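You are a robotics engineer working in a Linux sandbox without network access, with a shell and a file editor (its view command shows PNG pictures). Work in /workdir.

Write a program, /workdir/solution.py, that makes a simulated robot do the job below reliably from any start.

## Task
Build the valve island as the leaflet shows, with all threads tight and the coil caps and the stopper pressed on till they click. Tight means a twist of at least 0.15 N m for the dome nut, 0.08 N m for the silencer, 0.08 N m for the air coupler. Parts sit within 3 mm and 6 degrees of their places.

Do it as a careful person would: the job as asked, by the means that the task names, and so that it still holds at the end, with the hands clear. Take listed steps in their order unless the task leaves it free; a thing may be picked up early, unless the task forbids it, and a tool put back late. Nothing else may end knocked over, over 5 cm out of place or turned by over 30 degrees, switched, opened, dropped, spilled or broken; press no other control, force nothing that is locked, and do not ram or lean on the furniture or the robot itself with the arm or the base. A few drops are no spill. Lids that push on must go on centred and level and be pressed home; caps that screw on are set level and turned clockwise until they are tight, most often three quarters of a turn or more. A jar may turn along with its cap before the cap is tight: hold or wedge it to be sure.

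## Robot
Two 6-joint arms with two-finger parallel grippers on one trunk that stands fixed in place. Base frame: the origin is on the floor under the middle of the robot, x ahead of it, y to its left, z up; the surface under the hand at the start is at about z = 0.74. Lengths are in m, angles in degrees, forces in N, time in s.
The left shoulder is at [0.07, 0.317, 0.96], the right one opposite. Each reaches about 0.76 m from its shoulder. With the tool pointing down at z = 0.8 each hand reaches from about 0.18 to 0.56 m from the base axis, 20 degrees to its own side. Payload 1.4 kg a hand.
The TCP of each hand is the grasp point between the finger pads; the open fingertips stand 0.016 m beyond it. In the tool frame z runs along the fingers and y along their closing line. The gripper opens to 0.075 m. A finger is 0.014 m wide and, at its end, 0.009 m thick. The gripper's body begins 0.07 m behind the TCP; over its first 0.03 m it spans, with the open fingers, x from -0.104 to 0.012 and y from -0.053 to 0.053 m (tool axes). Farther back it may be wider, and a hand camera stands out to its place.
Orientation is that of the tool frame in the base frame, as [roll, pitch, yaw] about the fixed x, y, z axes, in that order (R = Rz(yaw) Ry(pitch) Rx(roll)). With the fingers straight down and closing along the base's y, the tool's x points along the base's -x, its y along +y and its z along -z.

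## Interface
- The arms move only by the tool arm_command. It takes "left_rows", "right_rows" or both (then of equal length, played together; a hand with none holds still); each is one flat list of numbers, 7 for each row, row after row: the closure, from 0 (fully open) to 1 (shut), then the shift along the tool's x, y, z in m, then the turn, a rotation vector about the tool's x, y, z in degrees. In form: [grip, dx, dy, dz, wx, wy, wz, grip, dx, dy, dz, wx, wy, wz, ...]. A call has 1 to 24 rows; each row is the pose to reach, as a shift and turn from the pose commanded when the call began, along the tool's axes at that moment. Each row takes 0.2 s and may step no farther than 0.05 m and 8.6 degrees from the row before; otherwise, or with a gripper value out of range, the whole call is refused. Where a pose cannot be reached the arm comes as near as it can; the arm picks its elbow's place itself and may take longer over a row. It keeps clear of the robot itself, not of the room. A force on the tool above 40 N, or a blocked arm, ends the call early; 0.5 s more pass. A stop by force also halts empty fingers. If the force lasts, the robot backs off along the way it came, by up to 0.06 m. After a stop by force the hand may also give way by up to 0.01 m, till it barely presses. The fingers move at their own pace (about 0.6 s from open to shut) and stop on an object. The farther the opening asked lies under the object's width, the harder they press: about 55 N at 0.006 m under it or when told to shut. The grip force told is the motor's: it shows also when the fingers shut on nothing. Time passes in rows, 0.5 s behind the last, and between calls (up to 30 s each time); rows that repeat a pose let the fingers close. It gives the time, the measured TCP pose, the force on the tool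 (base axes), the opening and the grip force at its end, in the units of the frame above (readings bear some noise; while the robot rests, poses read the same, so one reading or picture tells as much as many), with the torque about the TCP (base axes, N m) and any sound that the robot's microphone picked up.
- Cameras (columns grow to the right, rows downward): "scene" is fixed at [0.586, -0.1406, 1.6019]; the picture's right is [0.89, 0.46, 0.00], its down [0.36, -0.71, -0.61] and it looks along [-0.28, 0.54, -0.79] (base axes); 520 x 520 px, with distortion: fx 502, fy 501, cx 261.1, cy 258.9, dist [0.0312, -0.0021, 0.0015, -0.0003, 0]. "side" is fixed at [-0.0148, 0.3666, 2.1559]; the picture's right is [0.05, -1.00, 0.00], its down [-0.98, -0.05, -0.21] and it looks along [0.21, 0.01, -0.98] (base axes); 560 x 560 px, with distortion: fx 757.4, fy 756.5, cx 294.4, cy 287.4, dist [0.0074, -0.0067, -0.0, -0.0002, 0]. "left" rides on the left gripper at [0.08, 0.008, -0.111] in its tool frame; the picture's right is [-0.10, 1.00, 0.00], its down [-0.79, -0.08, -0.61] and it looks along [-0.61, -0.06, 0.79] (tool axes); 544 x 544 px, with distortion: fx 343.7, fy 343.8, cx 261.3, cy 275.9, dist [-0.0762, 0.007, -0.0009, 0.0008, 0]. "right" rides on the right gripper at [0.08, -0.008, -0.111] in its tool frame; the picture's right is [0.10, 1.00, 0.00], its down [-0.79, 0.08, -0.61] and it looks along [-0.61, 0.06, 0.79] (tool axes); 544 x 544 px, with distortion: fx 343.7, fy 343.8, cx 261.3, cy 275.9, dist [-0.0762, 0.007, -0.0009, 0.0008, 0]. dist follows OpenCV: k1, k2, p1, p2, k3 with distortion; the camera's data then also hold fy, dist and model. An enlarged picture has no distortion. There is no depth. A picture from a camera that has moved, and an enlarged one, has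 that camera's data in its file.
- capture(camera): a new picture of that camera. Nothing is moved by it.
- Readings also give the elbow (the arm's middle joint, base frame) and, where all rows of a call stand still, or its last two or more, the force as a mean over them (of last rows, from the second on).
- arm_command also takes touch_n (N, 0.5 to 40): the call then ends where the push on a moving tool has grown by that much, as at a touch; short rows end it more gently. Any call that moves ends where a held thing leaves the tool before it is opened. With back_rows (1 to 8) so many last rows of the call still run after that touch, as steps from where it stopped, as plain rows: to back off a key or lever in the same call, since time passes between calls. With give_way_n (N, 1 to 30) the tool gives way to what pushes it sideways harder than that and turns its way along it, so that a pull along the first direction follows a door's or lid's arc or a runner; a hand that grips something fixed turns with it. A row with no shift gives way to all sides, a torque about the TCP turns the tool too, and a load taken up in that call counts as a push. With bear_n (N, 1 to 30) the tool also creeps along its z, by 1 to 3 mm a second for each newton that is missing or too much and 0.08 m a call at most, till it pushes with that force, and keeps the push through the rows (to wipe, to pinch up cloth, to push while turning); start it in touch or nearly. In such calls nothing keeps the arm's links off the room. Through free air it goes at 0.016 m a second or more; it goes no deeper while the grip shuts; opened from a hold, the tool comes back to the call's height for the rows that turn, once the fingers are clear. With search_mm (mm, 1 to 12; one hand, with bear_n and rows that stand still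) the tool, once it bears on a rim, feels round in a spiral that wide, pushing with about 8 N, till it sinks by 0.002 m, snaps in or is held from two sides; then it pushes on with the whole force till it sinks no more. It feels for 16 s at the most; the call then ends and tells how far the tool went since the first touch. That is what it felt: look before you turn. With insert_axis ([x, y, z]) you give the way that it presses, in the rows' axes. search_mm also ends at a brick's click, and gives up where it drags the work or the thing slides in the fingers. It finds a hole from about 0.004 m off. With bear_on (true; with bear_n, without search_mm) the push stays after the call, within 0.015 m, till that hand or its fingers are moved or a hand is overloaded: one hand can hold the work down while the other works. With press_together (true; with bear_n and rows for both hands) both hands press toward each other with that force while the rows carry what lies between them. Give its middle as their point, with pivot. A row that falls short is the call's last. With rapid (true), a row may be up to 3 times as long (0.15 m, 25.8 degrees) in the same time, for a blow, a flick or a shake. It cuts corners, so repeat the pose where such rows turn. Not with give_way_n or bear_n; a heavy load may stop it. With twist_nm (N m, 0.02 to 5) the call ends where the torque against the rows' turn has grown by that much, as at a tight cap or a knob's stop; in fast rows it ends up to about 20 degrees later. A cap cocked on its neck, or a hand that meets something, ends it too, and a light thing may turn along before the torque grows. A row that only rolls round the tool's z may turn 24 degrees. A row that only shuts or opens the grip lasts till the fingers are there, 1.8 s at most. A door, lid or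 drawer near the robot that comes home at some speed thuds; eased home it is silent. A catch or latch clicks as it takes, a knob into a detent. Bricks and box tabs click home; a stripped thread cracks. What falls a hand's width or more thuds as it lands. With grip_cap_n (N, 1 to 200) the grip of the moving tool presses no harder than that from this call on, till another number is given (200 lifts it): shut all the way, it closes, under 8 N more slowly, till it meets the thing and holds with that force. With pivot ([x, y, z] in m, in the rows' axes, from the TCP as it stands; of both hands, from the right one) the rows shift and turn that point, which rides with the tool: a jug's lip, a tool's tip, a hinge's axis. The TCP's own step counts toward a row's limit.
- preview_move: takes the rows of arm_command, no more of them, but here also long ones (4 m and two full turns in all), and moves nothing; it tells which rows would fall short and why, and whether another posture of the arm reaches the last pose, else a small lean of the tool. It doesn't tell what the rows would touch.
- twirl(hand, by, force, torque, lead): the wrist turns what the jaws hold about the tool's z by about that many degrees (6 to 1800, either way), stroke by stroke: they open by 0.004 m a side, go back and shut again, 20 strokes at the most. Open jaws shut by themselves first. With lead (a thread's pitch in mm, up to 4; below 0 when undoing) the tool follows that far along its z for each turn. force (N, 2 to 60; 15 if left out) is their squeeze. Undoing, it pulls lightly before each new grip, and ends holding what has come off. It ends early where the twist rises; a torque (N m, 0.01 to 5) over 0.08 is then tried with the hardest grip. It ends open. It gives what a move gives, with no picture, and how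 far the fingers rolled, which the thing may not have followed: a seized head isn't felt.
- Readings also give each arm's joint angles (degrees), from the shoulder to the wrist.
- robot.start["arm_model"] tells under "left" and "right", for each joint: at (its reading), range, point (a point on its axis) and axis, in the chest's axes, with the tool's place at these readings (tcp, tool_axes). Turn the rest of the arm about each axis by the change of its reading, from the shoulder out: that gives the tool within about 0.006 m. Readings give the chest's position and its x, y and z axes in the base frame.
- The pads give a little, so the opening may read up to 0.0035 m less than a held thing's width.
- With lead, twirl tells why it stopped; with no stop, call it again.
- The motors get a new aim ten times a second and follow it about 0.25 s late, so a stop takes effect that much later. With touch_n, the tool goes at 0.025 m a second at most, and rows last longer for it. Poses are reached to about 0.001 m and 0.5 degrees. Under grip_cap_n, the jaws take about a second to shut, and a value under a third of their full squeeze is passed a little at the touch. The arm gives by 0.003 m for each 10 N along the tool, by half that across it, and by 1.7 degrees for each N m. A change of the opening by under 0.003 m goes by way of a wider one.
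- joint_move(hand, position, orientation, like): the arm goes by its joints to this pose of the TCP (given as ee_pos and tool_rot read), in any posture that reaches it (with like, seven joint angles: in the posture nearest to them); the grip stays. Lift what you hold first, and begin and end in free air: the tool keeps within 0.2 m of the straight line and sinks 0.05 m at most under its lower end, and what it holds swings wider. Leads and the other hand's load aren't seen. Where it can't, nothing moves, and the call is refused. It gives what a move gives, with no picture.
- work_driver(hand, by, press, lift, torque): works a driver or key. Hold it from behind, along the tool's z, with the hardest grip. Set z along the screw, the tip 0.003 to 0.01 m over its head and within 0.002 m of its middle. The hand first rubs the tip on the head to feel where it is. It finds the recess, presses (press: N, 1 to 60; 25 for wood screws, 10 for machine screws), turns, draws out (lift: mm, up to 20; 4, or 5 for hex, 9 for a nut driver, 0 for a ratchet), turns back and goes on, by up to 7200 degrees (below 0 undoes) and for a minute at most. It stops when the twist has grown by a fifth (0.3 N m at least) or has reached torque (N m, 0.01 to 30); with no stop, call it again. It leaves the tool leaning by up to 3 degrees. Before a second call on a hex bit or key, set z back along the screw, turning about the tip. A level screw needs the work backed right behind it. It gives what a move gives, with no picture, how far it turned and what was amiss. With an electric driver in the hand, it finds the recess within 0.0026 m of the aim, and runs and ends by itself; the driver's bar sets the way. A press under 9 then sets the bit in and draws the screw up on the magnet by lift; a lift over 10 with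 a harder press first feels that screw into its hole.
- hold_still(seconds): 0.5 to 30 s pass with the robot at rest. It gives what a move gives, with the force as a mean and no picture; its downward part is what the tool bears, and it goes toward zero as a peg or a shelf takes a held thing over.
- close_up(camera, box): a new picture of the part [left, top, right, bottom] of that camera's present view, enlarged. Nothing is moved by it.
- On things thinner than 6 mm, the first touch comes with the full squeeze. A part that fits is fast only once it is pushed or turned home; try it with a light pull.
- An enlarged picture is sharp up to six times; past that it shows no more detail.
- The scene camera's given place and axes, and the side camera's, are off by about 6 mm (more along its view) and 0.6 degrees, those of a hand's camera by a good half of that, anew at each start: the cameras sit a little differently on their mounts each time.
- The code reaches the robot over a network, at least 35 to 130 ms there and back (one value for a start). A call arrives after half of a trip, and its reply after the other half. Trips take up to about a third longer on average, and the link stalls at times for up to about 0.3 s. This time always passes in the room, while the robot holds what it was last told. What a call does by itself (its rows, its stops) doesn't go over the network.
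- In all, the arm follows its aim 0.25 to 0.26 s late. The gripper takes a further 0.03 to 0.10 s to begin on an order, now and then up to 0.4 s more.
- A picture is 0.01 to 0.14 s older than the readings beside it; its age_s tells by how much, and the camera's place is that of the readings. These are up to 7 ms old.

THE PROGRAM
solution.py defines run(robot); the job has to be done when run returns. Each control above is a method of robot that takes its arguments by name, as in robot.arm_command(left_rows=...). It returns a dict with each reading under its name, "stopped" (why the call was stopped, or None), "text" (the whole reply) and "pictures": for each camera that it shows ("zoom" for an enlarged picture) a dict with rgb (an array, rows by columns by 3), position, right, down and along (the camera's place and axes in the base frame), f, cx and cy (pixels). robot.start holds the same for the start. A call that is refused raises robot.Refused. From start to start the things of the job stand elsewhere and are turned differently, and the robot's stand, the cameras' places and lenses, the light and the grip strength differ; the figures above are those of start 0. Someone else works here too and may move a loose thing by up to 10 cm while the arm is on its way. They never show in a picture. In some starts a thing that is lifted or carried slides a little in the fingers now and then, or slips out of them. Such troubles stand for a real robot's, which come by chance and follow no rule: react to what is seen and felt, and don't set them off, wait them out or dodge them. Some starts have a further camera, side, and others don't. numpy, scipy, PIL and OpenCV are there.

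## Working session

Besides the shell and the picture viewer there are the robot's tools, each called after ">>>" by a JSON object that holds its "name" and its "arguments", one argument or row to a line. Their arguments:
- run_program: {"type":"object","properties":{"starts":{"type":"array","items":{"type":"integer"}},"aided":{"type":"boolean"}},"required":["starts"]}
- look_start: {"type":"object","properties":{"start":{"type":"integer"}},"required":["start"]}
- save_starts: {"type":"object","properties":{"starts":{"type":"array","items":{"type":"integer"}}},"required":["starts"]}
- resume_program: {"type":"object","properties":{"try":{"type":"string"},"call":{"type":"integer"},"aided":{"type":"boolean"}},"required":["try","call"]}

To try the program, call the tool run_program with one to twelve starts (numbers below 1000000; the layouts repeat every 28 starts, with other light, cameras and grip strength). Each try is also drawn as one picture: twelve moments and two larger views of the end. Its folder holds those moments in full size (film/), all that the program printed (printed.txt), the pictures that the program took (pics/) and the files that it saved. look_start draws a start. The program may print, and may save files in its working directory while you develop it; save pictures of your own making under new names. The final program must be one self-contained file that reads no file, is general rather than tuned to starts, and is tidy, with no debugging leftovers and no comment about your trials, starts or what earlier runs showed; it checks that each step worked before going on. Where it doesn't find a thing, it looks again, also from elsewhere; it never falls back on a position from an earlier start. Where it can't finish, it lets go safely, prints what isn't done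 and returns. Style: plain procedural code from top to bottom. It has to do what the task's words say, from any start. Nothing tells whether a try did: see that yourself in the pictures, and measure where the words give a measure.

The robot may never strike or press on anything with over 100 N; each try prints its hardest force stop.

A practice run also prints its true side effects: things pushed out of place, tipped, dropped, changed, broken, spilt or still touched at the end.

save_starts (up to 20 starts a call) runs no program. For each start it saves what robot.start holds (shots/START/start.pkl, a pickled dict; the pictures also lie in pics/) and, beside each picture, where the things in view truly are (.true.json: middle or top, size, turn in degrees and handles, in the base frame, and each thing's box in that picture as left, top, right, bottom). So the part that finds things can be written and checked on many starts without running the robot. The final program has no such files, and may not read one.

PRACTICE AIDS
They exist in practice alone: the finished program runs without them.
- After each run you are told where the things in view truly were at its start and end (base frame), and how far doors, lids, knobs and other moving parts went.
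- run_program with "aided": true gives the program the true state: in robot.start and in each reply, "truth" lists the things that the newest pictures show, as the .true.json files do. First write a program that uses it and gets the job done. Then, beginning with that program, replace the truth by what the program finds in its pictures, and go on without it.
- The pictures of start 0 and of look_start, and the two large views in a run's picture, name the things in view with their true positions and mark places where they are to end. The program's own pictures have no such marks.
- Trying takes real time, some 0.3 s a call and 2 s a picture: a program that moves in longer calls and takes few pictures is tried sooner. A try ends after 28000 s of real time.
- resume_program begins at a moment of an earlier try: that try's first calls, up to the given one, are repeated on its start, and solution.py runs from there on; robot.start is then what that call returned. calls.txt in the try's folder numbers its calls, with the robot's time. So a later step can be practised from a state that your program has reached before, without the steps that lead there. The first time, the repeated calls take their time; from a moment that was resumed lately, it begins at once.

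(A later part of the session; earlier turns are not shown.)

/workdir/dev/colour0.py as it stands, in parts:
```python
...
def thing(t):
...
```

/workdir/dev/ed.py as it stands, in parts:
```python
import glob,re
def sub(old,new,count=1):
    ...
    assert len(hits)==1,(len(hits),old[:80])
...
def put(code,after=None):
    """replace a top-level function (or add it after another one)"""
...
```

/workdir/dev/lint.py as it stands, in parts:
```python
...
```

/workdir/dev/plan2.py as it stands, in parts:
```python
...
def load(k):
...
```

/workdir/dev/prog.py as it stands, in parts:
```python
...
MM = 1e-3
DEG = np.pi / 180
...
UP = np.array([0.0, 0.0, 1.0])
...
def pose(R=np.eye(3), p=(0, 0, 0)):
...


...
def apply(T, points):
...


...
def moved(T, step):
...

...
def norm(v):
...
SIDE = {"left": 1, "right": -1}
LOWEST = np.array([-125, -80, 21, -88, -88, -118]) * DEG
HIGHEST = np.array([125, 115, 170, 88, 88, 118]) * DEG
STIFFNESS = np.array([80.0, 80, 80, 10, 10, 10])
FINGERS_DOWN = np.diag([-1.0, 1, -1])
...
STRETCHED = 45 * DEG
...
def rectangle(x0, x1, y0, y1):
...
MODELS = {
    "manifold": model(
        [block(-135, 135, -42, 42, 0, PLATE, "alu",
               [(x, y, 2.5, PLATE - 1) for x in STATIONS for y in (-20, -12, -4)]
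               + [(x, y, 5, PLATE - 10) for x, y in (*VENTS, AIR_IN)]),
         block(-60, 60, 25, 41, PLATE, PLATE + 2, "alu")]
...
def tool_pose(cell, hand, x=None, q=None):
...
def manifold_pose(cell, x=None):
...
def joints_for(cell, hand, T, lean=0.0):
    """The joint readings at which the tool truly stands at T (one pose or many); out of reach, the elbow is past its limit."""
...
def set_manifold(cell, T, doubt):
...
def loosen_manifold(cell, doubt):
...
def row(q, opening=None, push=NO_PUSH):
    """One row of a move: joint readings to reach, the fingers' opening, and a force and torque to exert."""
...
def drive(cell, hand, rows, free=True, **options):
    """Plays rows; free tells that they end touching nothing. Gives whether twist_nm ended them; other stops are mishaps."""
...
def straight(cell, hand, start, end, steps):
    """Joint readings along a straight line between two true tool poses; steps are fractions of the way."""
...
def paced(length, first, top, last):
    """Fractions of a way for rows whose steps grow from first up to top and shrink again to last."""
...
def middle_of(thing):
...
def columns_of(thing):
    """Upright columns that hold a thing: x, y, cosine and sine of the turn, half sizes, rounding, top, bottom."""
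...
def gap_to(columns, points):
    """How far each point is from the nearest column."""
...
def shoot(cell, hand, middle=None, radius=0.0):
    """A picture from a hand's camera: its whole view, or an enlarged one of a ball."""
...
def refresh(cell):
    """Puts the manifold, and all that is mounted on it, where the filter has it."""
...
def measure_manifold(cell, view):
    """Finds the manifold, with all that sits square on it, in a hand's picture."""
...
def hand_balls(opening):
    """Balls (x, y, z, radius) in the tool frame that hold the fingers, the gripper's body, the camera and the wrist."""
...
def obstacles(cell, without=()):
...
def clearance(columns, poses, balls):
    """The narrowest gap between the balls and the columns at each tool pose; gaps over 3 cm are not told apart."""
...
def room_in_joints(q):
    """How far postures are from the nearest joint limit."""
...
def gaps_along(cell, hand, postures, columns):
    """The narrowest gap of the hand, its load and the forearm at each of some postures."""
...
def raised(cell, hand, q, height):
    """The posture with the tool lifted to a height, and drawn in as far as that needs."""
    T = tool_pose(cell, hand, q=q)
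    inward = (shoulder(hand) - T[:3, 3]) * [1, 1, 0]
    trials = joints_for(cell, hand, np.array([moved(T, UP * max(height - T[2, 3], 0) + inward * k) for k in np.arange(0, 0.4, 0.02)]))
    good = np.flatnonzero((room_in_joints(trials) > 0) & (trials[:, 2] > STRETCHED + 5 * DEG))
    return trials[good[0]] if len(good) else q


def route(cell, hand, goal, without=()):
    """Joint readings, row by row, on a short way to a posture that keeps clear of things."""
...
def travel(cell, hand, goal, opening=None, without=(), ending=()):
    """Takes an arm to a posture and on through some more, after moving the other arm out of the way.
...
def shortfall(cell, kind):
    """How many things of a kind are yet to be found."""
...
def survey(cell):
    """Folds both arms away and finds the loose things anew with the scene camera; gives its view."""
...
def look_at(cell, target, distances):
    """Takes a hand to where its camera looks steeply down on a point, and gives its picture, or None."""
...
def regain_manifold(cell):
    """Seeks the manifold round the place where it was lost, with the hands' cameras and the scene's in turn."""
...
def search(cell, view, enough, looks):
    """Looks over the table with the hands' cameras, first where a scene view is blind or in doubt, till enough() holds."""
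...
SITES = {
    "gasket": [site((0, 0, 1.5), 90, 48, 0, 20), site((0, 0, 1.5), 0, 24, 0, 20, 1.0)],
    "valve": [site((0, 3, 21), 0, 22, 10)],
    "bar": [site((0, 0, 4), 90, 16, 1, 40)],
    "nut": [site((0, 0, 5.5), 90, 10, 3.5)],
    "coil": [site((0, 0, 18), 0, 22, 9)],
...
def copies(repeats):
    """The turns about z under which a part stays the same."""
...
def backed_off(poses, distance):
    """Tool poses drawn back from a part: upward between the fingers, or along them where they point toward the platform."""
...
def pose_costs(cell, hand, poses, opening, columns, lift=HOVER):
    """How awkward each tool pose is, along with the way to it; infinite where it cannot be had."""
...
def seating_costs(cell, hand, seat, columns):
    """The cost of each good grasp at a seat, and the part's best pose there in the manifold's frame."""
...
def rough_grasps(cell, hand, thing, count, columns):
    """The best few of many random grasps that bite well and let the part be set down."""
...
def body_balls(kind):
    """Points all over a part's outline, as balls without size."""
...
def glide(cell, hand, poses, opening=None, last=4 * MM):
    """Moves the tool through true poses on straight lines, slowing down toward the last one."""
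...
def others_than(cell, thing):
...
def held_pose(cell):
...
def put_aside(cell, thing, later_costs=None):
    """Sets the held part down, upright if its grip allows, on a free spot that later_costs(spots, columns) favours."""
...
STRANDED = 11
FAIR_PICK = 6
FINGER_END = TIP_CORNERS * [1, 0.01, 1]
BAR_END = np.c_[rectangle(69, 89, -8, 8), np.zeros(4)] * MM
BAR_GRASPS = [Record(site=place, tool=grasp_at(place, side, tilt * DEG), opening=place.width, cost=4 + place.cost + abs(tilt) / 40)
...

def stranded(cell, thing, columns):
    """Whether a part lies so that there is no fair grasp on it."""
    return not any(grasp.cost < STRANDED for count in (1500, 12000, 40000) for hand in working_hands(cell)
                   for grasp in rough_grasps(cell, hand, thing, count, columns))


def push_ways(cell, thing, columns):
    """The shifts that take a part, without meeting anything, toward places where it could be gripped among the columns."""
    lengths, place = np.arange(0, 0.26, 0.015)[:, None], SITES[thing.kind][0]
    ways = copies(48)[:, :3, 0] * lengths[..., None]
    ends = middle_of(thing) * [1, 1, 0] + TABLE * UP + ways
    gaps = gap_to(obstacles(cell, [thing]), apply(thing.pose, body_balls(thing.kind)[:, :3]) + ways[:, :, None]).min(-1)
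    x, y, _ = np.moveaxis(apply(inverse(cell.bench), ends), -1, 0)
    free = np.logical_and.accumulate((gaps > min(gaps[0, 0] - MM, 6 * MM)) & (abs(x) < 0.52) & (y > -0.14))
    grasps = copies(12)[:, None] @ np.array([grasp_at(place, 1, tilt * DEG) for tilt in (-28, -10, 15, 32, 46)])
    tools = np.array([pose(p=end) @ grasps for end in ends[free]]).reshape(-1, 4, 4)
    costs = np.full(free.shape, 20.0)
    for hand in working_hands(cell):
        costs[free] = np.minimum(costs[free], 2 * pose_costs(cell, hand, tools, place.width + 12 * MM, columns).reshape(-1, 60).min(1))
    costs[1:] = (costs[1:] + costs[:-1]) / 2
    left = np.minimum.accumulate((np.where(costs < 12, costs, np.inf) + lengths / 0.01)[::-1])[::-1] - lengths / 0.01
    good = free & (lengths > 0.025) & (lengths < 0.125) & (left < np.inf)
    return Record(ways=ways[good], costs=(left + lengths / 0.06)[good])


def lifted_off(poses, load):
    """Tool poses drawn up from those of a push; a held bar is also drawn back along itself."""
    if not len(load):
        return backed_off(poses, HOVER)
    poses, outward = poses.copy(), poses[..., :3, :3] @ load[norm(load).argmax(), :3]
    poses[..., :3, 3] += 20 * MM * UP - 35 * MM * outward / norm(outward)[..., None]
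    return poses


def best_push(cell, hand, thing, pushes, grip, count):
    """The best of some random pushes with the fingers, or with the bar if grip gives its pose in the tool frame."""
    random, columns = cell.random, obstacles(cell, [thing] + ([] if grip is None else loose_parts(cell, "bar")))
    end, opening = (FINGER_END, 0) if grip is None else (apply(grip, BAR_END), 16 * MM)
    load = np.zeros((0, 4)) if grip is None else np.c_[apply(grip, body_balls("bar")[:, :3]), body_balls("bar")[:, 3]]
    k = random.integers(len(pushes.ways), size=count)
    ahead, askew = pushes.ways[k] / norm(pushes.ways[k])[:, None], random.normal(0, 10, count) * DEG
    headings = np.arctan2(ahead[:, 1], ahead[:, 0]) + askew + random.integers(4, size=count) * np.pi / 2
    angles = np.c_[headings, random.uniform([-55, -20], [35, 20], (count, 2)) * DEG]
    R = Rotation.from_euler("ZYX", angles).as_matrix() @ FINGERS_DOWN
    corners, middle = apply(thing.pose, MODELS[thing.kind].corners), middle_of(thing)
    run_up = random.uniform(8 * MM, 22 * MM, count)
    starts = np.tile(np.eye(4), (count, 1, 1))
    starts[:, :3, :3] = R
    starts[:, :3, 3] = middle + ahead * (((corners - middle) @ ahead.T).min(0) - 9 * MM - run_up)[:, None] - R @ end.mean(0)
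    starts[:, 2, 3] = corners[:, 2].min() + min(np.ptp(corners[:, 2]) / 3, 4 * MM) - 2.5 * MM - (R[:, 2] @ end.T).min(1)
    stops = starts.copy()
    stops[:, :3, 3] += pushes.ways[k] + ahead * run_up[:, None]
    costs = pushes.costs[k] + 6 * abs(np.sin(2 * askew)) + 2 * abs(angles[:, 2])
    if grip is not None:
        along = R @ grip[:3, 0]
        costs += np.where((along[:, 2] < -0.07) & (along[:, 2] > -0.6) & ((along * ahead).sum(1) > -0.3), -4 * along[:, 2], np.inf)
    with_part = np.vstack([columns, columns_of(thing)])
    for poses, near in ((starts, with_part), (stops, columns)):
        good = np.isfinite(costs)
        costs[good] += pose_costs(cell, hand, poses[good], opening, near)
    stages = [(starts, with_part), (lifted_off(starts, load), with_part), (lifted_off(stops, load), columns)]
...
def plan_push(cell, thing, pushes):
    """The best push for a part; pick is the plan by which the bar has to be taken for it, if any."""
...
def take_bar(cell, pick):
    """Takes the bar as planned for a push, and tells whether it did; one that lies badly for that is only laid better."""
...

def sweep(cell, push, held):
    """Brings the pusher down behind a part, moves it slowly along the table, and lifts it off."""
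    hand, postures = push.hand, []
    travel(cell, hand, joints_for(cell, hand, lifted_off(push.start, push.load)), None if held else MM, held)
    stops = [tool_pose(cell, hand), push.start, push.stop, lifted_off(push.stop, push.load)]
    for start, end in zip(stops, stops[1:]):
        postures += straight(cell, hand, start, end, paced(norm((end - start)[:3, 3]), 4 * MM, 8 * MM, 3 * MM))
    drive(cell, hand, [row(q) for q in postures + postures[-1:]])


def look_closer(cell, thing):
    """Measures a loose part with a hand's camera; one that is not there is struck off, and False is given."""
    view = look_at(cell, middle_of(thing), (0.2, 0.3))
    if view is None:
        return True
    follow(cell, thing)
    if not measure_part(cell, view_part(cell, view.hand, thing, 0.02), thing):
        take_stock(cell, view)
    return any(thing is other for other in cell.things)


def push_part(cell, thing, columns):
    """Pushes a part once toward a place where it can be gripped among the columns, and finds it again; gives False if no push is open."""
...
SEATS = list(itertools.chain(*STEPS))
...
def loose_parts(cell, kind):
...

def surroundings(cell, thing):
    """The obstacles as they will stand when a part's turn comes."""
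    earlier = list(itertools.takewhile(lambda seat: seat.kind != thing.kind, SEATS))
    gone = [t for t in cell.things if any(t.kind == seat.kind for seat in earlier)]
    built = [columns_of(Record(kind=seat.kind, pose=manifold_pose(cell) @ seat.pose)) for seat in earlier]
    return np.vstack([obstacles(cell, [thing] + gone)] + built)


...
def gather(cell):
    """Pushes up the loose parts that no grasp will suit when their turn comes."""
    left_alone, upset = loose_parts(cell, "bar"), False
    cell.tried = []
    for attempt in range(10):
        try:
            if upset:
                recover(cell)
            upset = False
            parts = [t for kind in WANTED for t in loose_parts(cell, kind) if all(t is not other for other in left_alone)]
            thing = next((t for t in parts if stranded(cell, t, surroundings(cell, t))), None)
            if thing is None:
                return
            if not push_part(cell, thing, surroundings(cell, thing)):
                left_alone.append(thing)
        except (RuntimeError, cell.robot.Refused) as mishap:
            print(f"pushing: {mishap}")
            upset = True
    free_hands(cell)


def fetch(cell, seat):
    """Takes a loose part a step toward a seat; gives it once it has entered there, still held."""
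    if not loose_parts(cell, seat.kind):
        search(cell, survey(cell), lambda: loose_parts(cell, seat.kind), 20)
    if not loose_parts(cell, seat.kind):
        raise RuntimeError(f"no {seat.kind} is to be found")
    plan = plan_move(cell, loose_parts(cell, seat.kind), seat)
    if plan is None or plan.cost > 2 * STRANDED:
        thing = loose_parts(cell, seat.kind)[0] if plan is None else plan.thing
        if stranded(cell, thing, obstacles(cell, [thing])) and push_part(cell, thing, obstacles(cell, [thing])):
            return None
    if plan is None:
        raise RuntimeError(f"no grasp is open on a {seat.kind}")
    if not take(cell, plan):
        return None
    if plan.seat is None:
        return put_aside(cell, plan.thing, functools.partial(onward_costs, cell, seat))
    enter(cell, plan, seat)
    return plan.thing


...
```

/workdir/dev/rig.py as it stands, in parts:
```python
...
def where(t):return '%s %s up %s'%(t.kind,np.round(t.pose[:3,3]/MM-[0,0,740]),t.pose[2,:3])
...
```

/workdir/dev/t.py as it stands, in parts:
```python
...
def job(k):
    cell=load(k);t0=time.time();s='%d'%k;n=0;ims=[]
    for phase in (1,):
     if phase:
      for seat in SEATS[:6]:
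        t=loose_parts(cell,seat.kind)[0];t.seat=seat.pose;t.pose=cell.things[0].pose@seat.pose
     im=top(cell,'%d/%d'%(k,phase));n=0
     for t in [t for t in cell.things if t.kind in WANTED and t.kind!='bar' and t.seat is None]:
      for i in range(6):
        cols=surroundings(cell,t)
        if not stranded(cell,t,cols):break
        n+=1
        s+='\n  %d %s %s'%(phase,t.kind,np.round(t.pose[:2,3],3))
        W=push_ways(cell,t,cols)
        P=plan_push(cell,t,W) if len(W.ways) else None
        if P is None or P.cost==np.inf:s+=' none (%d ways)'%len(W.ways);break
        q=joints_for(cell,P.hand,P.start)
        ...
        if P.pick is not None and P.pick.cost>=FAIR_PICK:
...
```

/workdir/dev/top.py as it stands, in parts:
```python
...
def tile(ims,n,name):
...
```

```bash
cd /workdir; cat > dev/t2.py <<'E'
from top import *
def job(k):
    cell=load(k);M=cell.things[0].pose;s='%2d %s yaw %4.0f |'%(k,np.round(M[:2,3]/MM).astype(int),np.arctan2(M[1,0],M[0,0])/DEG)
    cell.things=[t for t in cell.things if t.kind not in WANTED]
    for st in STEPS:
        c=[]
        for seat in st:
            c.append(min(seating_costs(cell,h,seat,obstacles(cell))[0].min() for h in SIDE))
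            cell.things.append(Record(kind=seat.kind,pose=M@seat.pose,seat=seat.pose))
        s+=' %s %4.1f'%(seat.kind[:3],max(c))
    return s
from multiprocessing import Pool
for r in Pool(2).map(job,range(28),1):print(r)
E
time OMP_NUM_THREADS=1 python dev/t2.py; cat src/l_mounting.py
```

```text
 0 [270 422] yaw  -91 | gas  3.3 val  0.9 bar  2.3 nut  1.0 coi  0.4 cap  1.3 sil  1.6 cou  0.1 sto  0.6
 1 [463 -36] yaw  -96 | gas  4.6 val  1.1 bar  3.3 nut  2.4 coi  1.3 cap  2.5 sil  1.7 cou  1.1 sto  1.4
 2 [249 293] yaw  -92 | gas  3.7 val  1.1 bar  2.7 nut  1.0 coi  0.3 cap  1.3 sil  2.6 cou  1.2 sto  0.6
 3 [ 408 -215] yaw  -87 | gas  3.3 val  0.7 bar  2.4 nut  1.1 coi  0.5 cap  1.5 sil  1.3 cou  0.3 sto  0.8
 4 [467 -50] yaw   81 | gas  5.5 val  1.1 bar  3.6 nut  3.8 coi  1.1 cap  2.3 sil  4.1 cou  0.7 sto  0.9
 5 [428  67] yaw -135 | gas  3.3 val  0.8 bar  2.6 nut  1.6 coi  0.9 cap  2.0 sil  1.5 cou  0.7 sto  1.5
 6 [412  27] yaw -133 | gas  3.4 val  0.8 bar  2.6 nut  1.6 coi  0.9 cap  2.1 sil  1.4 cou  0.6 sto  1.4
 7 [356 414] yaw  -87 | gas  3.2 val  0.7 bar  2.4 nut  1.0 coi  0.4 cap  1.4 sil  1.3 cou  0.2 sto  0.7
 8 [ 405 -200] yaw  -90 | gas  3.3 val  0.7 bar  2.4 nut  1.1 coi  0.5 cap  1.5 sil  1.4 cou  0.3 sto  0.9
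 9 [468  72] yaw  -89 | gas  4.4 val  1.0 bar  3.0 nut  2.8 coi  1.3 cap  2.5 sil  2.9 cou  0.8 sto  1.0
10 [400 -66] yaw  -47 | gas  3.3 val  0.7 bar  2.5 nut  1.3 coi  0.8 cap  1.9 sil  1.8 cou  0.5 sto  0.7
11 [451 -77] yaw  -46 | gas  3.4 val  0.8 bar  2.6 nut  2.0 coi  1.1 cap  2.2 sil  3.3 cou  0.5 sto  0.9
12 [ 305 -200] yaw  -90 | gas  3.3 val  0.8 bar  2.3 nut  1.0 coi  0.4 cap  1.3 sil  1.4 cou  0.2 sto  0.6
13 [411 -53] yaw  -51 | gas  3.4 val  0.7 bar  2.6 nut  1.4 coi  0.8 cap  2.0 sil  1.9 cou  0.5 sto  0.7
14 [465 -46] yaw  -97 | gas  4.6 val  1.2 bar  3.3 nut  2.6 coi  1.4 cap  2.5 sil  1.7 cou  1.1 sto  1.5
15 [340 327] yaw  -77 | gas  3.3 val  0.7 bar  2.4 nut  1.0 coi  0.4 cap  1.4 sil  1.2 cou  0.3 sto  0.6
16 [355 350] yaw  -90 | gas  3.3 val  0.7 bar  2.4 nut  1.0 coi  0.4 cap  1.4 sil  1.3 cou  0.2 sto  0.6
17 [428  74] yaw  -45 | gas  4.2 val  1.2 bar  2.7 nut  3.6 coi  1.4 cap  2.2 sil  4.8 cou  2.2 sto  0.6
18 [322 408] yaw  -90 | gas  3.2 val  0.8 bar  2.3 nut  1.0 coi  0.4 cap  1.4 sil  1.4 cou  0.2 sto  0.6
19 [467 -56] yaw  -89 | gas  4.5 val  1.1 bar  3.2 nut  2.6 coi  1.3 cap  2.5 sil  1.7 cou  1.3 sto  1.3
20 [305 350] yaw  -90 | gas  3.4 val  0.8 bar  2.4 nut  1.0 coi  0.4 cap  1.3 sil  1.3 cou  0.2 sto  0.6
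21 [ 407 -182] yaw  -88 | gas  3.3 val  0.7 bar  2.4 nut  1.1 coi  0.6 cap  1.6 sil  1.4 cou  0.3 sto  0.9
22 [484 -66] yaw  -87 | gas  4.7 val  1.2 bar  3.5 nut  3.0 coi  1.3 cap  2.5 sil  1.8 cou  1.5 sto  1.6
23 [413 -53] yaw  -47 | gas  3.4 val  0.7 bar  2.6 nut  1.5 coi  0.8 cap  2.0 sil  2.5 cou  0.5 sto  0.7
24 [361 357] yaw  -89 | gas  3.3 val  0.7 bar  2.4 nut  1.0 coi  0.4 cap  1.4 sil  1.3 cou  0.2 sto  0.6
25 [480  58] yaw  -84 | gas  4.8 val  1.3 bar  3.4 nut  3.1 coi  1.5 cap  2.6 sil  3.5 cou  1.0 sto  1.0
26 [463 102] yaw -135 | gas  3.5 val  0.8 bar  2.6 nut  2.2 coi  1.1 cap  2.3 sil  1.5 cou  1.3 sto  1.6
27 [355 400] yaw  -90 | gas  3.2 val  0.7 bar  2.4 nut  1.0 coi  0.4 cap  1.4 sil  1.3 cou  0.2 sto  0.7


# ---------------------------------------------------------------- fitting parts on the manifold

PRESSED = ("cap", "stopper")


def over_seat(cell, seat, height):
    """The tool's pose that holds the part at a height over a pose on the manifold."""
    return moved(manifold_pose(cell) @ seat, UP * height) @ inverse(held_pose(cell))


def seat_error(cell, seat, x=None):
    """How the followed part lies off a pose on the manifold, along and about the manifold's axes."""
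    return unshift(pose(p=-seat[:3, 3]) @ inverse(manifold_pose(cell, x)) @ part_pose(cell, x) @ inverse(pose(seat[:3, :3])))


def look_at_seat(cell, thing, whole=False):
    """Measures the manifold and the held part in one picture, after a wider one if asked."""
    if whole:
        thing.pose = part_pose(cell)
        find_work(cell, shoot(cell, cell.holder))
    view = view_part(cell, cell.holder, thing, max(0.045 - MODELS[thing.kind].radius, 0.012))
    if not measure_manifold(cell, view) and not whole:
        find_work(cell, shoot(cell, cell.holder))
    find_in_hand(cell, view, thing)


def enter(cell, plan, seat):
    """Lowers the held part onto its pins or stud, or into its hole; where it lands beside them, it hops and tries again."""
    hand, thing, entry, dip = plan.hand, plan.thing, seat.entry, max(6 * MM + seat.rest / 3, 0.28 * seat.entry)
    cell.tried.append(over_seat(cell, plan.seat, 0))
    arrive(cell, hand, over_seat(cell, plan.seat, entry), 22 * MM, without=[thing])
    loosen_grip(cell, 0.3 * MM)
    look_at_seat(cell, thing, True)
    sight = (inverse(manifold_pose(cell)) @ (part_pose(cell) - camera_pose(cell, hand)))[:3, 3] * [1, 1, 0]
    goal = moved(plan.seat, seat.lead * sight / norm(sight))
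    for attempt in range(10):
        if pose_costs(cell, hand, over_seat(cell, goal, seat.rest + 2 * MM)[None], cell.arms[hand].width, obstacles(cell, [thing])) == np.inf:
            raise RuntimeError(f"the {thing.kind} has slid too far in the fingers")
        if attempt or norm(seat_error(cell, goal)[:2]) > 6 * MM or norm(seat_error(cell, goal)[3:]) > 4 * DEG:
            arrive(cell, hand, over_seat(cell, goal, entry), 8 * MM, without=[thing])
        else:
            close_in(cell, hand, over_seat(cell, goal, entry), 9 * MM)
        look_at_seat(cell, thing)
        close_in(cell, hand, over_seat(cell, goal, entry), -dip, False)
        loosen_manifold(cell, 0.7 * MM)
        loosen_grip(cell, 0.3 * MM)
        look_at_seat(cell, thing)
        height = seat_error(cell, goal)[2]
        if thing.kind in THREADED and not seat.rest < height < entry and (height < entry or cell.arms[hand].force[2] > 2):
            learn(cell, lambda x: seat_error(cell, goal, x)[2:3] - np.clip(height, seat.rest, entry), np.eye(1) / (0.4 * MM) ** 2)
        error = seat_error(cell, goal)
        sunk = error[2] < max(entry - dip / 2, (entry + seat.rest) / 2) + 1.5 * MM * (thing.kind == "nut")
        if sunk and norm(error[:2]) < (1.7 * MM if thing.kind == "nut" else 2.5 * MM):
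            learn(cell, lambda x: seat_error(cell, plan.seat, x)[:2], np.eye(2) / (0.4 * MM) ** 2)
            thing.seat, thing.fast = moved(plan.seat, UP * seat.rest), False
            return
        glide(cell, hand, [moved(tool_pose(cell, hand), UP * (entry + 10 * MM - error[2]))], last=0.01)
        loosen_manifold(cell, 0.7 * MM)
    raise RuntimeError(f"the {thing.kind} does not go onto its seat")


def clicked(cell):
    """Whether a catch was heard to take, and not to give again."""
    return max(cell.sounds.rfind("snap"), cell.sounds.rfind("click")) > cell.sounds.rfind("pop")


def press_home(cell, hand, goal, forces):
    """Presses down at a pose ever harder till a click is heard, and eases off."""
    for force in forces:
        if not clicked(cell):
            bear_down(cell, hand, goal, force)
    bear_down(cell, hand, tool_pose(cell, hand), 0)


def push_top(cell, thing):
    """Presses on a part that stands on its seat with the shut fingertips; gives the hand that did it."""
    top = MODELS[thing.kind].corners[:, 2].max() / MM
    stroke = plan_stroke(cell, thing, [site((0, 0, top), 0, 0, top)], STROKE_STEP, None)
    hover_seated(cell, stroke.hand, thing, stroke.grip, stroke.site)
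    work_fingers(cell, stroke.hand, 0, 30)
    reach_grip(cell, stroke.hand, moved(thing.pose @ stroke.grip, 4 * MM * UP), stroke.site)
    press_home(cell, stroke.hand, thing.pose @ stroke.grip, (7, 12, 18, 25))
    glide(cell, stroke.hand, [backed_off(thing.pose @ stroke.grip, 25 * MM)], last=0.015)
    work_fingers(cell, stroke.hand, 30 * MM)
    return stroke.hand


def check_seat(cell, hand, thing, seat):
    """Looks, from elsewhere too, whether a part that was let go sits on its seat; one that does not is loose again."""
    loosen_manifold(cell, 1.5 * MM)
    goal, thing.seat = pose(thing.seat[:3, :3], seat.pose[:3, 3]), None
    remodel(cell)
    doubt = np.array([0.7 * MM, 0.7 * MM, 1.5 * MM, 2 * DEG, 2 * DEG, (8 if thing.kind in THREADED else 2) * DEG])
    for attempt in range(3):
        thing.pose = manifold_pose(cell) @ goal
        view = shoot(cell, hand) if hand and not attempt else look_at(cell, middle_of(thing), (0.16, 0.22))
        if view is None:
            continue
        find_work(cell, view)
        for scale in (1, 3):
            set_part(cell, manifold_pose(cell) @ goal, scale * doubt)
            if measure_part(cell, view_part(cell, view.hand, thing, 0.012), thing):
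                centred = learn(cell, lambda x: seat_error(cell, goal, x)[:2], np.eye(2) / (0.6 * MM) ** 2, limit=16) < 16
                error = seat_error(cell, goal)
                if centred and error[2] < (1.5 if thing.kind == "gasket" else 2.2) * MM and norm(error[3:5]) < 5 * DEG:
                    thing.seat = goal
                    return remodel(cell)
                cell.handled = None
                break
    thing.fast = False
    raise RuntimeError(f"the {thing.kind} does not sit right")


# ---------------------------------------------------------------- screwing
#
# A part is run down its thread in long strokes, till the twist rises. Then it is gripped anew,
# by its flats where they can be had, and turned on slowly till the twist is well over the one asked.

STROKE_STEP = 10 * DEG
PITCH = 1 * MM
TIGHT = {"nut": 0.15, "silencer": 0.08, "coupler": 0.08}
TURNING_SITES = {"nut": [site((0, 0, 5.5), 90, 10, 3.5, 55)],
                 "silencer": [site((0, 0, 28), 90, 14, 21, 55), site((0, 0, 11), 90, 17, 9, 55)],
                 "coupler": [site((0, 0, 34), 90, 21.8, 26, 55)]}
FLATS = (10 * MM, 17 * MM)


def stroke_costs(cell, hand, thing, start, width):
    """The cost of each pose of a clockwise turn about a part from a tool pose, with shut and with open fingers."""
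    poses = np.array([spun(start, -k * STROKE_STEP, thing.pose[:3, 3]) for k in range(36)])
    columns = obstacles(cell, [thing])
    return [pose_costs(cell, hand, poses, width + margin, columns) for margin in (4 * MM, 10 * MM)]


def longest_stroke(shut, wide, most):
    """The merit and the angle of the best stroke from the first of some poses."""
    ahead = np.arange(1, int(most / STROKE_STEP + 1.5))
    merits = ahead * STROKE_STEP * max(1, 2 / most) - np.cumsum(np.where(shut[ahead] < 2.5, 0.1 * shut[ahead] ** 2, np.inf)) - 0.4 * wide[ahead]
    return merits.max(), ahead[merits.argmax()] * STROKE_STEP * np.isfinite(merits.max())


def plan_stroke(cell, thing, places, most, last_hand):
    """The best stroke at the first of some sites that allows one: the hand, its pose in the manifold's frame and the angle."""
    for place in places:
        best = Record(merit=-np.inf)
        for hand, tilt in itertools.product(working_hands(cell), np.array([0, 15, 28, -12]) * DEG):
            start = thing.pose @ grasp_at(place, 1, tilt)
            shut, wide = stroke_costs(cell, hand, thing, start, place.width)
            for k in range(0, 36, 6 if place.width in FLATS else 1):
                merit, angle = longest_stroke(np.roll(shut, -k), np.roll(wide, -k), most)
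                merit -= 0.6 * wide[k] + 2 * abs(tilt) + 0.5 * (hand != last_hand)
                if merit > best.merit:
                    grip = inverse(thing.pose) @ spun(start, -k * STROKE_STEP, thing.pose[:3, 3])
                    best = Record(merit=merit, hand=hand, site=place, grip=grip, angle=angle)
        if best.merit > -np.inf:
            return best
    raise RuntimeError(f"no hand has room to turn the {thing.kind}")


def hover_seated(cell, hand, thing, grip, place):
    """Brings the open fingers over a part that is on the manifold; grip is the tool's pose in the part's frame."""
    for attempt in range(3):
        goal = thing.pose @ grip
        arrive(cell, hand, goal, depth_of(thing, goal) + 8 * MM, best_opening(cell, thing, goal, place.width))
        view = shoot(cell, hand, middle_of(thing), 0.055)
        if not measure_manifold(cell, view):
            find_work(cell, shoot(cell, hand))
        set_part(cell, thing.pose, np.array([0.3 * MM, 0.3 * MM, 0.5 * MM, 0.5 * DEG, 0.5 * DEG, 8 * DEG]))
        if place.width in FLATS and measure_part(cell, view, thing):
            thing.seat = spun(thing.seat, seat_error(cell, thing.seat)[5])
        refresh(cell)
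        gap = unshift(inverse(goal) @ thing.pose @ grip)
        if norm(gap[:3]) < 7 * MM and norm(gap[3:]) < 12 * DEG:
            break


def grip_seated(cell, hand, thing, grip, place):
    hover_seated(cell, hand, thing, grip, place)
    reach_grip(cell, hand, thing.pose @ grip, place)
    shut_on(cell, hand, thing, place)
    set_part(cell, thing.pose, np.full(6, 0.5 * MM))
    reframe_part(cell, hand)


def twist_on(cell, hand, angle, twist):
    """Turns the held part on from where the robot's aim stands, so that nothing shifts sideways; tells whether the twist rose that much."""
    tool, axis, n = tool_pose(cell, hand), part_pose(cell)[:3, 3], int(angle / (2.5 * DEG)) + 1
    steps = [unshift(inverse(tool) @ spun(tool, -angle * min(k + 1, n) / n, axis)) for k in range(n + 1)]
    rows = [float(x) for step in steps for x in (1, *step[:3], *step[3:] / DEG)]
    reply = cell.robot.arm_command(**{hand + "_rows": rows}, twist_nm=float(twist))
    take_readings(cell, reply)
    lose_aim(cell, hand)
    return "torque" in (reply["stopped"] or "")


def turn_held(cell, hand, thing, angle, pace, twist, again=0.0):
    """Turns the held part clockwise about its own axis, bearing lightly on it; tells whether the twist rose that much.

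    With again, the twist has to rise a second time within that further angle.
    """
    n, start = int(angle / pace) + 1, tool_pose(cell, hand)
    poses = np.array([spun(start, -angle * k / n, part_pose(cell)[:3, 3]) for k in range(n + 1)])
    lean = np.clip(np.diff(joints_for(cell, hand, poses), axis=0) / PRESLIDING, -1, 1)
    postures = list(joints_for(cell, hand, poses[1:], lean))
    risen = drive(cell, hand, [row(q, push=np.r_[-2 * UP, 0, 0, 0]) for q in postures + postures[-1:]], False, twist_nm=float(twist))
    if risen and again:
        risen = twist_on(cell, hand, again, twist)
    turned = (0.5 - unshift(tool_pose(cell, hand) @ inverse(start))[5]) % (2 * np.pi) - 0.5
    thing.seat = moved(spun(thing.seat, seat_error(cell, thing.seat)[5]), -UP * PITCH * turned / (2 * np.pi))
    return risen


def start_thread(cell, hand, thing):
    """Gives the part its first turn, and feels by a light pull whether its thread has caught."""
    angle = longest_stroke(*stroke_costs(cell, hand, thing, tool_pose(cell, hand), cell.arms[hand].width), 150 * DEG)[1]
    height = tool_pose(cell, hand)[2, 3]
    turn_held(cell, hand, thing, max(angle, 30 * DEG), 7 * DEG, 0.2)
    if cell.arms[hand].force[2] > -2.5:
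        bear_down(cell, hand, moved(tool_pose(cell, hand), 3 * MM * UP), -3)
    if tool_pose(cell, hand)[2, 3] > height + 5 * MM:
        thing.seat = None
        raise RuntimeError(f"the thread of the {thing.kind} has not caught")
    let_go(cell, hand, thing)


def screw_in(cell, hand, thing, seat):
    """Turns a part in its thread, stroke by stroke, till it is tight; gives the hand that did it."""
    snug, tight, pulls, sites = False, False, 0, TURNING_SITES[thing.kind]
    for attempt in range(50):
        loosen_manifold(cell, 2 * MM)
        refresh(cell)
        left = (thing.seat - seat.pose)[2, 3] / PITCH * 2 * np.pi
        stroke = plan_stroke(cell, thing, sites[::-1] if snug else sites, (80 if snug else 240) * DEG, hand)
        hand = stroke.hand
        grip_seated(cell, hand, thing, stroke.grip, stroke.site)
        if snug:
            twist = TIGHT[thing.kind] * np.clip(2.2 - 0.1 * pulls, 1.1, 1.45)
            tight = turn_held(cell, hand, thing, 0.7 * stroke.angle, 2.5 * DEG, twist, 0.3 * stroke.angle)
            tight &= left < 300 * DEG or pulls > 1
            snug, pulls = left - stroke.angle < 300 * DEG, pulls + 1
        else:
            snug = turn_held(cell, hand, thing, stroke.angle, 7 * DEG, 0.15 if left - stroke.angle > 300 * DEG else 0.065)
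            snug |= left - stroke.angle < -300 * DEG
        thing.seat[2, 3] = max(thing.seat[2, 3], seat.pose[2, 3] - PITCH)
        let_go(cell, hand, thing)
        if tight:
            return hand
    raise RuntimeError(f"the {thing.kind} does not come tight")
real	0m24.312s
user	0m43.262s
sys	0m0.197s
```

```bash
cd /workdir; cat > dev/t2.py <<'E'
from top import *
def job(a):
    k,kind,p,built=a;cell=load(k);M=cell.things[0].pose
    if built:
      for seat in SEATS[:built]:
        t=max(loose_parts(cell,seat.kind),key=lambda t:norm(t.pose[:2,3]-p));t.seat=seat.pose;t.pose=M@seat.pose
    t=min(loose_parts(cell,kind),key=lambda t:norm(t.pose[:2,3]-p));s='%d %s built %d %s\n'%(k,kind,built,np.round(t.pose[:3,3],3))
    others=obstacles(cell,[u for u in cell.things if u.seat is not None]);outline=apply(M,body_balls('manifold')[:,:3]);L=np.arange(0,.121,.005)
    for way in copies(24)[:,:3,0]:
        gaps=gap_to(others,outline+way*L[:,None,None]).min(-1);free=np.logical_and.accumulate(gaps>min(gaps[0]-MM,7*MM));l=L[free].max()
        if l<.02 or way[0]<-.1:continue
        set_manifold(cell,moved(M,way*l),MM);refresh(cell)
        s+='  %s %.1f %.1f\n'%(np.round(way[:2]*l/MM),*[min([g.cost for g in rough_grasps(cell,'left',t,20000,cols)],default=99) for cols in (obstacles(cell,[t]),surroundings(cell,t))])
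    return s
from multiprocessing import Pool
for r in Pool(2).map(job,[(0,'nut',(.165,.327),6),(2,'gasket',(.164,.339),2)],1):print(r)
E
time OMP_NUM_THREADS=1 python dev/t2.py
```

```text
0 nut built 6 [0.17 0.33 0.74]
  [30.  0.] 99.0 99.0
  [29.  8.] 99.0 99.0
  [30. 17.] 14.9 99.0
  [18. 18.] 99.0 99.0
  [10. 17.] 15.2 16.4
  [ 5. 19.] 99.0 99.0
  [ 0. 20.] 17.4 99.0
  [  -0. -120.] 99.0 99.0
  [  31. -116.] 99.0 99.0
  [ 33. -56.] 99.0 99.0
  [ 32. -32.] 99.0 99.0
  [ 30. -18.] 99.0 99.0
  [29. -8.] 99.0 99.0

2 gasket built 2 [0.16 0.34 0.74]
  [20.  0.] 99.0 99.0
  [19.  5.] 99.0 99.0
  [22. 12.] 99.0 99.0
  [21. 21.] 99.0 99.0
  [13. 22.] 99.0 99.0
  [ 6. 24.] 99.0 99.0
  [ 0. 20.] 99.0 99.0
  [ -0. -40.] 99.0 99.0
  [ 12. -43.] 99.0 99.0
  [ 20. -35.] 99.0 99.0
  [ 21. -21.] 99.0 99.0
  [ 22. -13.] 99.0 99.0
  [19. -5.] 99.0 99.0

real	1m2.912s
user	1m57.786s
sys	0m1.881s
```

```bash
cd /workdir; cat > dev/e.py <<'E'
from ed import *
sub('''LOWEST = np.array([-125, -80, 21, -88, -88, -118]) * DEG
HIGHEST = np.array([125, 115, 170, 88, 88, 118]) * DEG''','''LOWEST = np.array([-125, -80, 21, -84, -84, -118]) * DEG
HIGHEST = np.array([125, 115, 170, 84, 84, 118]) * DEG''')
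sub('''    good = np.flatnonzero((room_in_joints(trials) > 0) & (trials[:, 2] > STRETCHED + 5 * DEG))
''','''    trials[:, 3:] = np.clip(trials[:, 3:], LOWEST[3:] + [0.1, 0.1, 0.01], HIGHEST[3:] - [0.1, 0.1, 0.01])
    good = np.flatnonzero((room_in_joints(trials) > 0) & (trials[:, 2] > STRETCHED + 5 * DEG))
''')
sub('BAR_END = np.c_[rectangle(69, 89, -8, 8), np.zeros(4)] * MM','BAR_END = np.array([[89, -8, 0], [89, 8, 0]]) * MM')
put('''def surroundings(cell, thing):
    """The obstacles as they will stand when a part's turn comes."""
    earlier = list(itertools.takewhile(lambda seat: seat.kind != thing.kind, SEATS))
    gone = [t for t in cell.things if any(t.kind == seat.kind for seat in earlier)]
    built = [columns_of(Record(kind=seat.kind, pose=manifold_pose(cell) @ seat.pose)) for seat in earlier]
    return np.vstack([obstacles(cell, [thing] + gone)] + built)
''')
sub('''(abs(x) < 0.52) & (y > -0.14))
    grasps''','''(abs(x) < 0.52) & (y > -0.14)
                                     & (ends[..., 0] > min(ends[0, 0, 0] - MM, 0.18)))
    grasps''')
put('''def lifted_off(poses, load, height):
    """Tool poses drawn up from those of a push; a held bar is also drawn back along itself."""
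    if not len(load):
        return backed_off(poses, height + 15 * MM)
    poses, outward = poses.copy(), poses[..., :3, :3] @ load[norm(load).argmax(), :3]
    poses[..., :3, 3] += height * UP - 35 * MM * outward / norm(outward)[..., None]
    return poses
''')
put('''def strew_pushes(random, thing, pushes, grip, count):
    """Random tool poses at which pushes begin and end, with the fingers or, if grip gives its pose in the tool frame, with the bar."""
    k = random.integers(len(pushes.ways), size=count)
    ahead, askew = pushes.ways[k] / norm(pushes.ways[k])[:, None], random.normal(0, 12, count) * DEG
    headings = np.arctan2(ahead[:, 1], ahead[:, 0]) + askew + random.integers(4, size=count) * np.pi / 2
    angles = np.c_[headings, random.uniform([-55, -20], [35, 20], (count, 2)) * DEG]
    R = Rotation.from_euler("ZYX", angles).as_matrix() @ FINGERS_DOWN
    corners, middle = apply(thing.pose, MODELS[thing.kind].corners), middle_of(thing)
    height, run_up = np.ptp(corners[:, 2]), random.uniform(8 * MM, 22 * MM, count)
    end = FINGER_END if grip is None else apply(grip, BAR_END)
    places = middle + ahead * (((corners - middle) @ ahead.T).min(0) - 9 * MM - run_up)[:, None] - R @ end.mean(0)
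    costs = pushes.costs[k] + 6 * abs(np.sin(2 * askew)) + 2 * abs(angles[:, 2])
    if grip is not None:
        along = R @ grip[:3, 0]
        slope, forward = -along[:, 2], (along * ahead).sum(1)
        places += along * (np.minimum(10 * MM, 0.4 * height / np.maximum(slope, 0.01)) * (forward < 0.7))[:, None]
        costs += np.where((slope > 0.07) & (slope < 0.7) & (forward > -0.35), 4 * slope, np.inf)
    places[:, 2] = corners[:, 2].min() + min(0.6 * height - 7 * MM, MM) - (R[:, 2] @ end.T).min(1)
    starts, stops = np.tile(np.eye(4), (2, count, 1, 1))
    starts[:, :3, :3] = stops[:, :3, :3] = R
    starts[:, :3, 3], stops[:, :3, 3] = places, places + pushes.ways[k] + ahead * run_up[:, None]
    return starts, stops, costs, pushes.ways[k]
''','lifted_off')
put('''def best_push(cell, hand, thing, pushes, grip, count):
    """The best of some random pushes, judged by the postures and by the narrowest gap on the way."""
    starts, stops, costs, ways = strew_pushes(cell.random, thing, pushes, grip, count)
    columns = obstacles(cell, [thing] + ([] if grip is None else loose_parts(cell, "bar")))
    with_part, opening = np.vstack([columns, columns_of(thing)]), 0 if grip is None else 16 * MM
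    load = np.zeros((0, 4)) if grip is None else np.c_[apply(grip, body_balls("bar")[:, :3]), body_balls("bar")[:, 3]]
    for poses, near in ((starts, with_part), (stops, columns)):
        good = np.isfinite(costs)
        costs[good] += pose_costs(cell, hand, poses[good], opening, near, 70 * MM)
    stages = [(lifted_off(starts, load, height), with_part) for height in LIFTS] + [(starts, with_part)]
    stages += [(lifted_off(stops, load, height), columns) for height in LIFTS]
    gaps = np.where(np.isfinite(costs), 1.0, 0)
    for poses, near in stages + [(starts + (stops - starts) * share, columns) for share in np.linspace(1, 0.1, 10)]:
        good = gaps > 3 * MM
        gaps[good] = np.minimum(gaps[good], clearance(near, poses[good], np.vstack([load, hand_balls(opening)])))
    costs += np.where(gaps > 3 * MM, 25 * np.exp(-abs(gaps) / (5 * MM)), np.inf)
    best = costs.argmin()
    return Record(cost=costs[best], gap=gaps[best], hand=hand, start=starts[best], stop=stops[best], load=load, way=ways[best], pick=None)
''')
sub('FAIR_PICK = 6\n','FAIR_PICK = 6\nLIFTS = (20 * MM, 70 * MM)\n')
put('''def sweep(cell, push, held):
    """Brings the pusher down behind a part, moves it slowly along the table, and lifts it off; tells whether the way there was clear."""
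    hand, postures = push.hand, []
    low, high = (lifted_off(push.start, push.load, height) for height in LIFTS)
    goal = joints_for(cell, hand, high)
    if gaps_along(cell, hand, route(cell, hand, goal, held), obstacles(cell, held)).min() < 2 * MM:
        return False
    travel(cell, hand, goal, None if held else MM, held)
    measure_manifold(cell, shoot(cell, hand))
    glide(cell, hand, [low])
    stops = [tool_pose(cell, hand), push.start, push.stop] + [lifted_off(push.stop, push.load, height) for height in LIFTS]
    for start, end in zip(stops, stops[1:]):
        postures += straight(cell, hand, start, end, paced(norm((end - start)[:3, 3]), 4 * MM, 8 * MM, 3 * MM))
    loosen_manifold(cell, 3 * MM)
    drive(cell, hand, [row(q) for q in postures + postures[-1:]])
    return True
''')
sub('view = look_at(cell, middle_of(thing), (0.2, 0.3))\n    if view is None:\n        return True','view = look_at(cell, middle_of(thing), (0.2, 0.38))\n    if view is None:\n        return True')
put('''def push_part(cell, thing):
    """Pushes a part once toward a place where it can be gripped, and finds it again; gives False if no push is open."""
    pushes = push_ways(cell, thing)
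    push = plan_push(cell, thing, pushes) if len(pushes.ways) and thing.kind != "bar" else Record(cost=np.inf)
    if push.cost == np.inf:
        return False
    if not look_closer(cell, thing):
        return True
    pushes, held = push_ways(cell, thing), [] if push.pick is None else [push.pick.thing]
    if not len(pushes.ways) or held and not take_bar(cell, push.pick):
        return True
    for attempt in range(3):
        push = best_push(cell, push.hand, thing, pushes, held_pose(cell) if held else None, 60000)
        if push.cost < np.inf and sweep(cell, push, held):
            thing.pose = moved(thing.pose, push.way)
            break
    if held:
        put_aside(cell, held[0])
    cell.things, cell.handled = others_than(cell, thing), thing
    if gap_to(columns_of(cell.things[0]), middle_of(thing)) < 0.15:
        regain_manifold(cell)
    search(cell, survey(cell), lambda: shortfall(cell, thing.kind) <= 0, 6)
    return True
''')
sub('''def push_ways(cell, thing, columns):
    """The shifts that take a part, without meeting anything, toward places where it could be gripped among the columns."""
    lengths, place = np.arange(0, 0.26, 0.015)[:, None], SITES[thing.kind][0]
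''','''def push_ways(cell, thing):
    """The shifts that take a part, without meeting anything, toward places where it could be gripped, and what each leaves to do."""
    lengths, place, columns = np.arange(0, 0.26, 0.015)[:, None], SITES[thing.kind][0], surroundings(cell, thing)
''')
sub('''def stranded(cell, thing, columns):
    """Whether a part lies so that there is no fair grasp on it."""
''','''def stranded(cell, thing):
    """Whether a part lies so that there will be no fair grasp on it."""
    columns = surroundings(cell, thing)
''')
sub('stranded(cell, thing, obstacles(cell, [thing])) and push_part(cell, thing, obstacles(cell, [thing]))','stranded(cell, thing) and push_part(cell, thing)')
sub('stranded(cell, t, surroundings(cell, t))','stranded(cell, t)')
sub('push_part(cell, thing, surroundings(cell, thing))','push_part(cell, thing)')
E
cd dev; python e.py; python lint.py; cd ..; sed -i 's/stranded(cell,t,cols)/stranded(cell,t)/; s/push_ways(cell,t,cols)/push_ways(cell,t)/; s/for phase in (1,)/for phase in ((0,) if k==2 else (1,))/; s/s+=. %s cost %.1f way/s+=" gap %.1f"%(P.gap\/MM);s+='"'"' %s cost %.1f way/' dev/t.py;  time OMP_NUM_THREADS=1 python dev/t.py 0 2 6 14 26
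```

```text
unused ['run'] 3064 lines
0
  1 nut [0.17 0.33] gap 7.8 left cost 24.7 way [  -0. -120.] tilt 22 q [  2 -18 149  28   7  -6] bar x-68 slope 40 pick 3.3 release 1.4 79s
2
  0 gasket [0.16 0.34] gap 5.7 left cost 34.3 way [ 0. 45.] tilt 28 q [ 15 -15 147  30 -22 -19] bar x-68 slope 42 pick 30.0 relay 6.6 -> pick 1.1
  0 gasket [0.16 0.34] gap 6.4 left cost 29.7 way [ 0. 45.] tilt 24 q [  2 -21 151  27  -6  -2] bar x-68 slope 43 pick 1.1 release 1.6 154s
6
  1 stopper [0.73 0.06] gap 12.5 right cost 20.7 way [-73.  95.] tilt 36 q [26 70 42 33 -8 15] bar x-68 slope 13 pick 1.1 release 2.7
  1 coil [ 0.16 -0.12] none (69 ways) 91s
14
  1 nut [ 0.73 -0.  ] gap 17.5 left cost 33.0 way [ -6. -45.] tilt 42 q [ -6  78  32  41 -32 -61] bar x-68 slope 5 pick 0.6 release 0.9
  1 nut [ 0.72 -0.05] gap 5.6 right cost 36.8 way [  -0. -105.] tilt 29 q [ 21  64  47  41   8 -20] bar x-68 slope 21 pick 30.0 relay 10.9 -> pick 2.4
  1 nut [ 0.72 -0.05] gap 4.7 right cost 37.8 way [ -0. -45.] tilt 30 q [ 23  61  53  36   6 -26] bar x-68 slope 20 pick 2.4 release 3.2 64s
26
  1 stopper [0.73 0.  ] gap 5.8 right cost 42.2 way [-4. 30.] tilt 33 q [ 17  60  58  31  12 -12] bar x-68 slope 16 pick 30.0 relay 7.7 -> pick 0.1
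  1 stopper [0.73 0.  ] gap 3.1 left cost 40.6 way [-15. -26.] tilt 31 q [-25  65  49  36   5  14] bar x-68 slope 15 pick 1.1 release 1.1 52s
real	3m45.631s
user	7m15.280s
sys	0m2.951s
```

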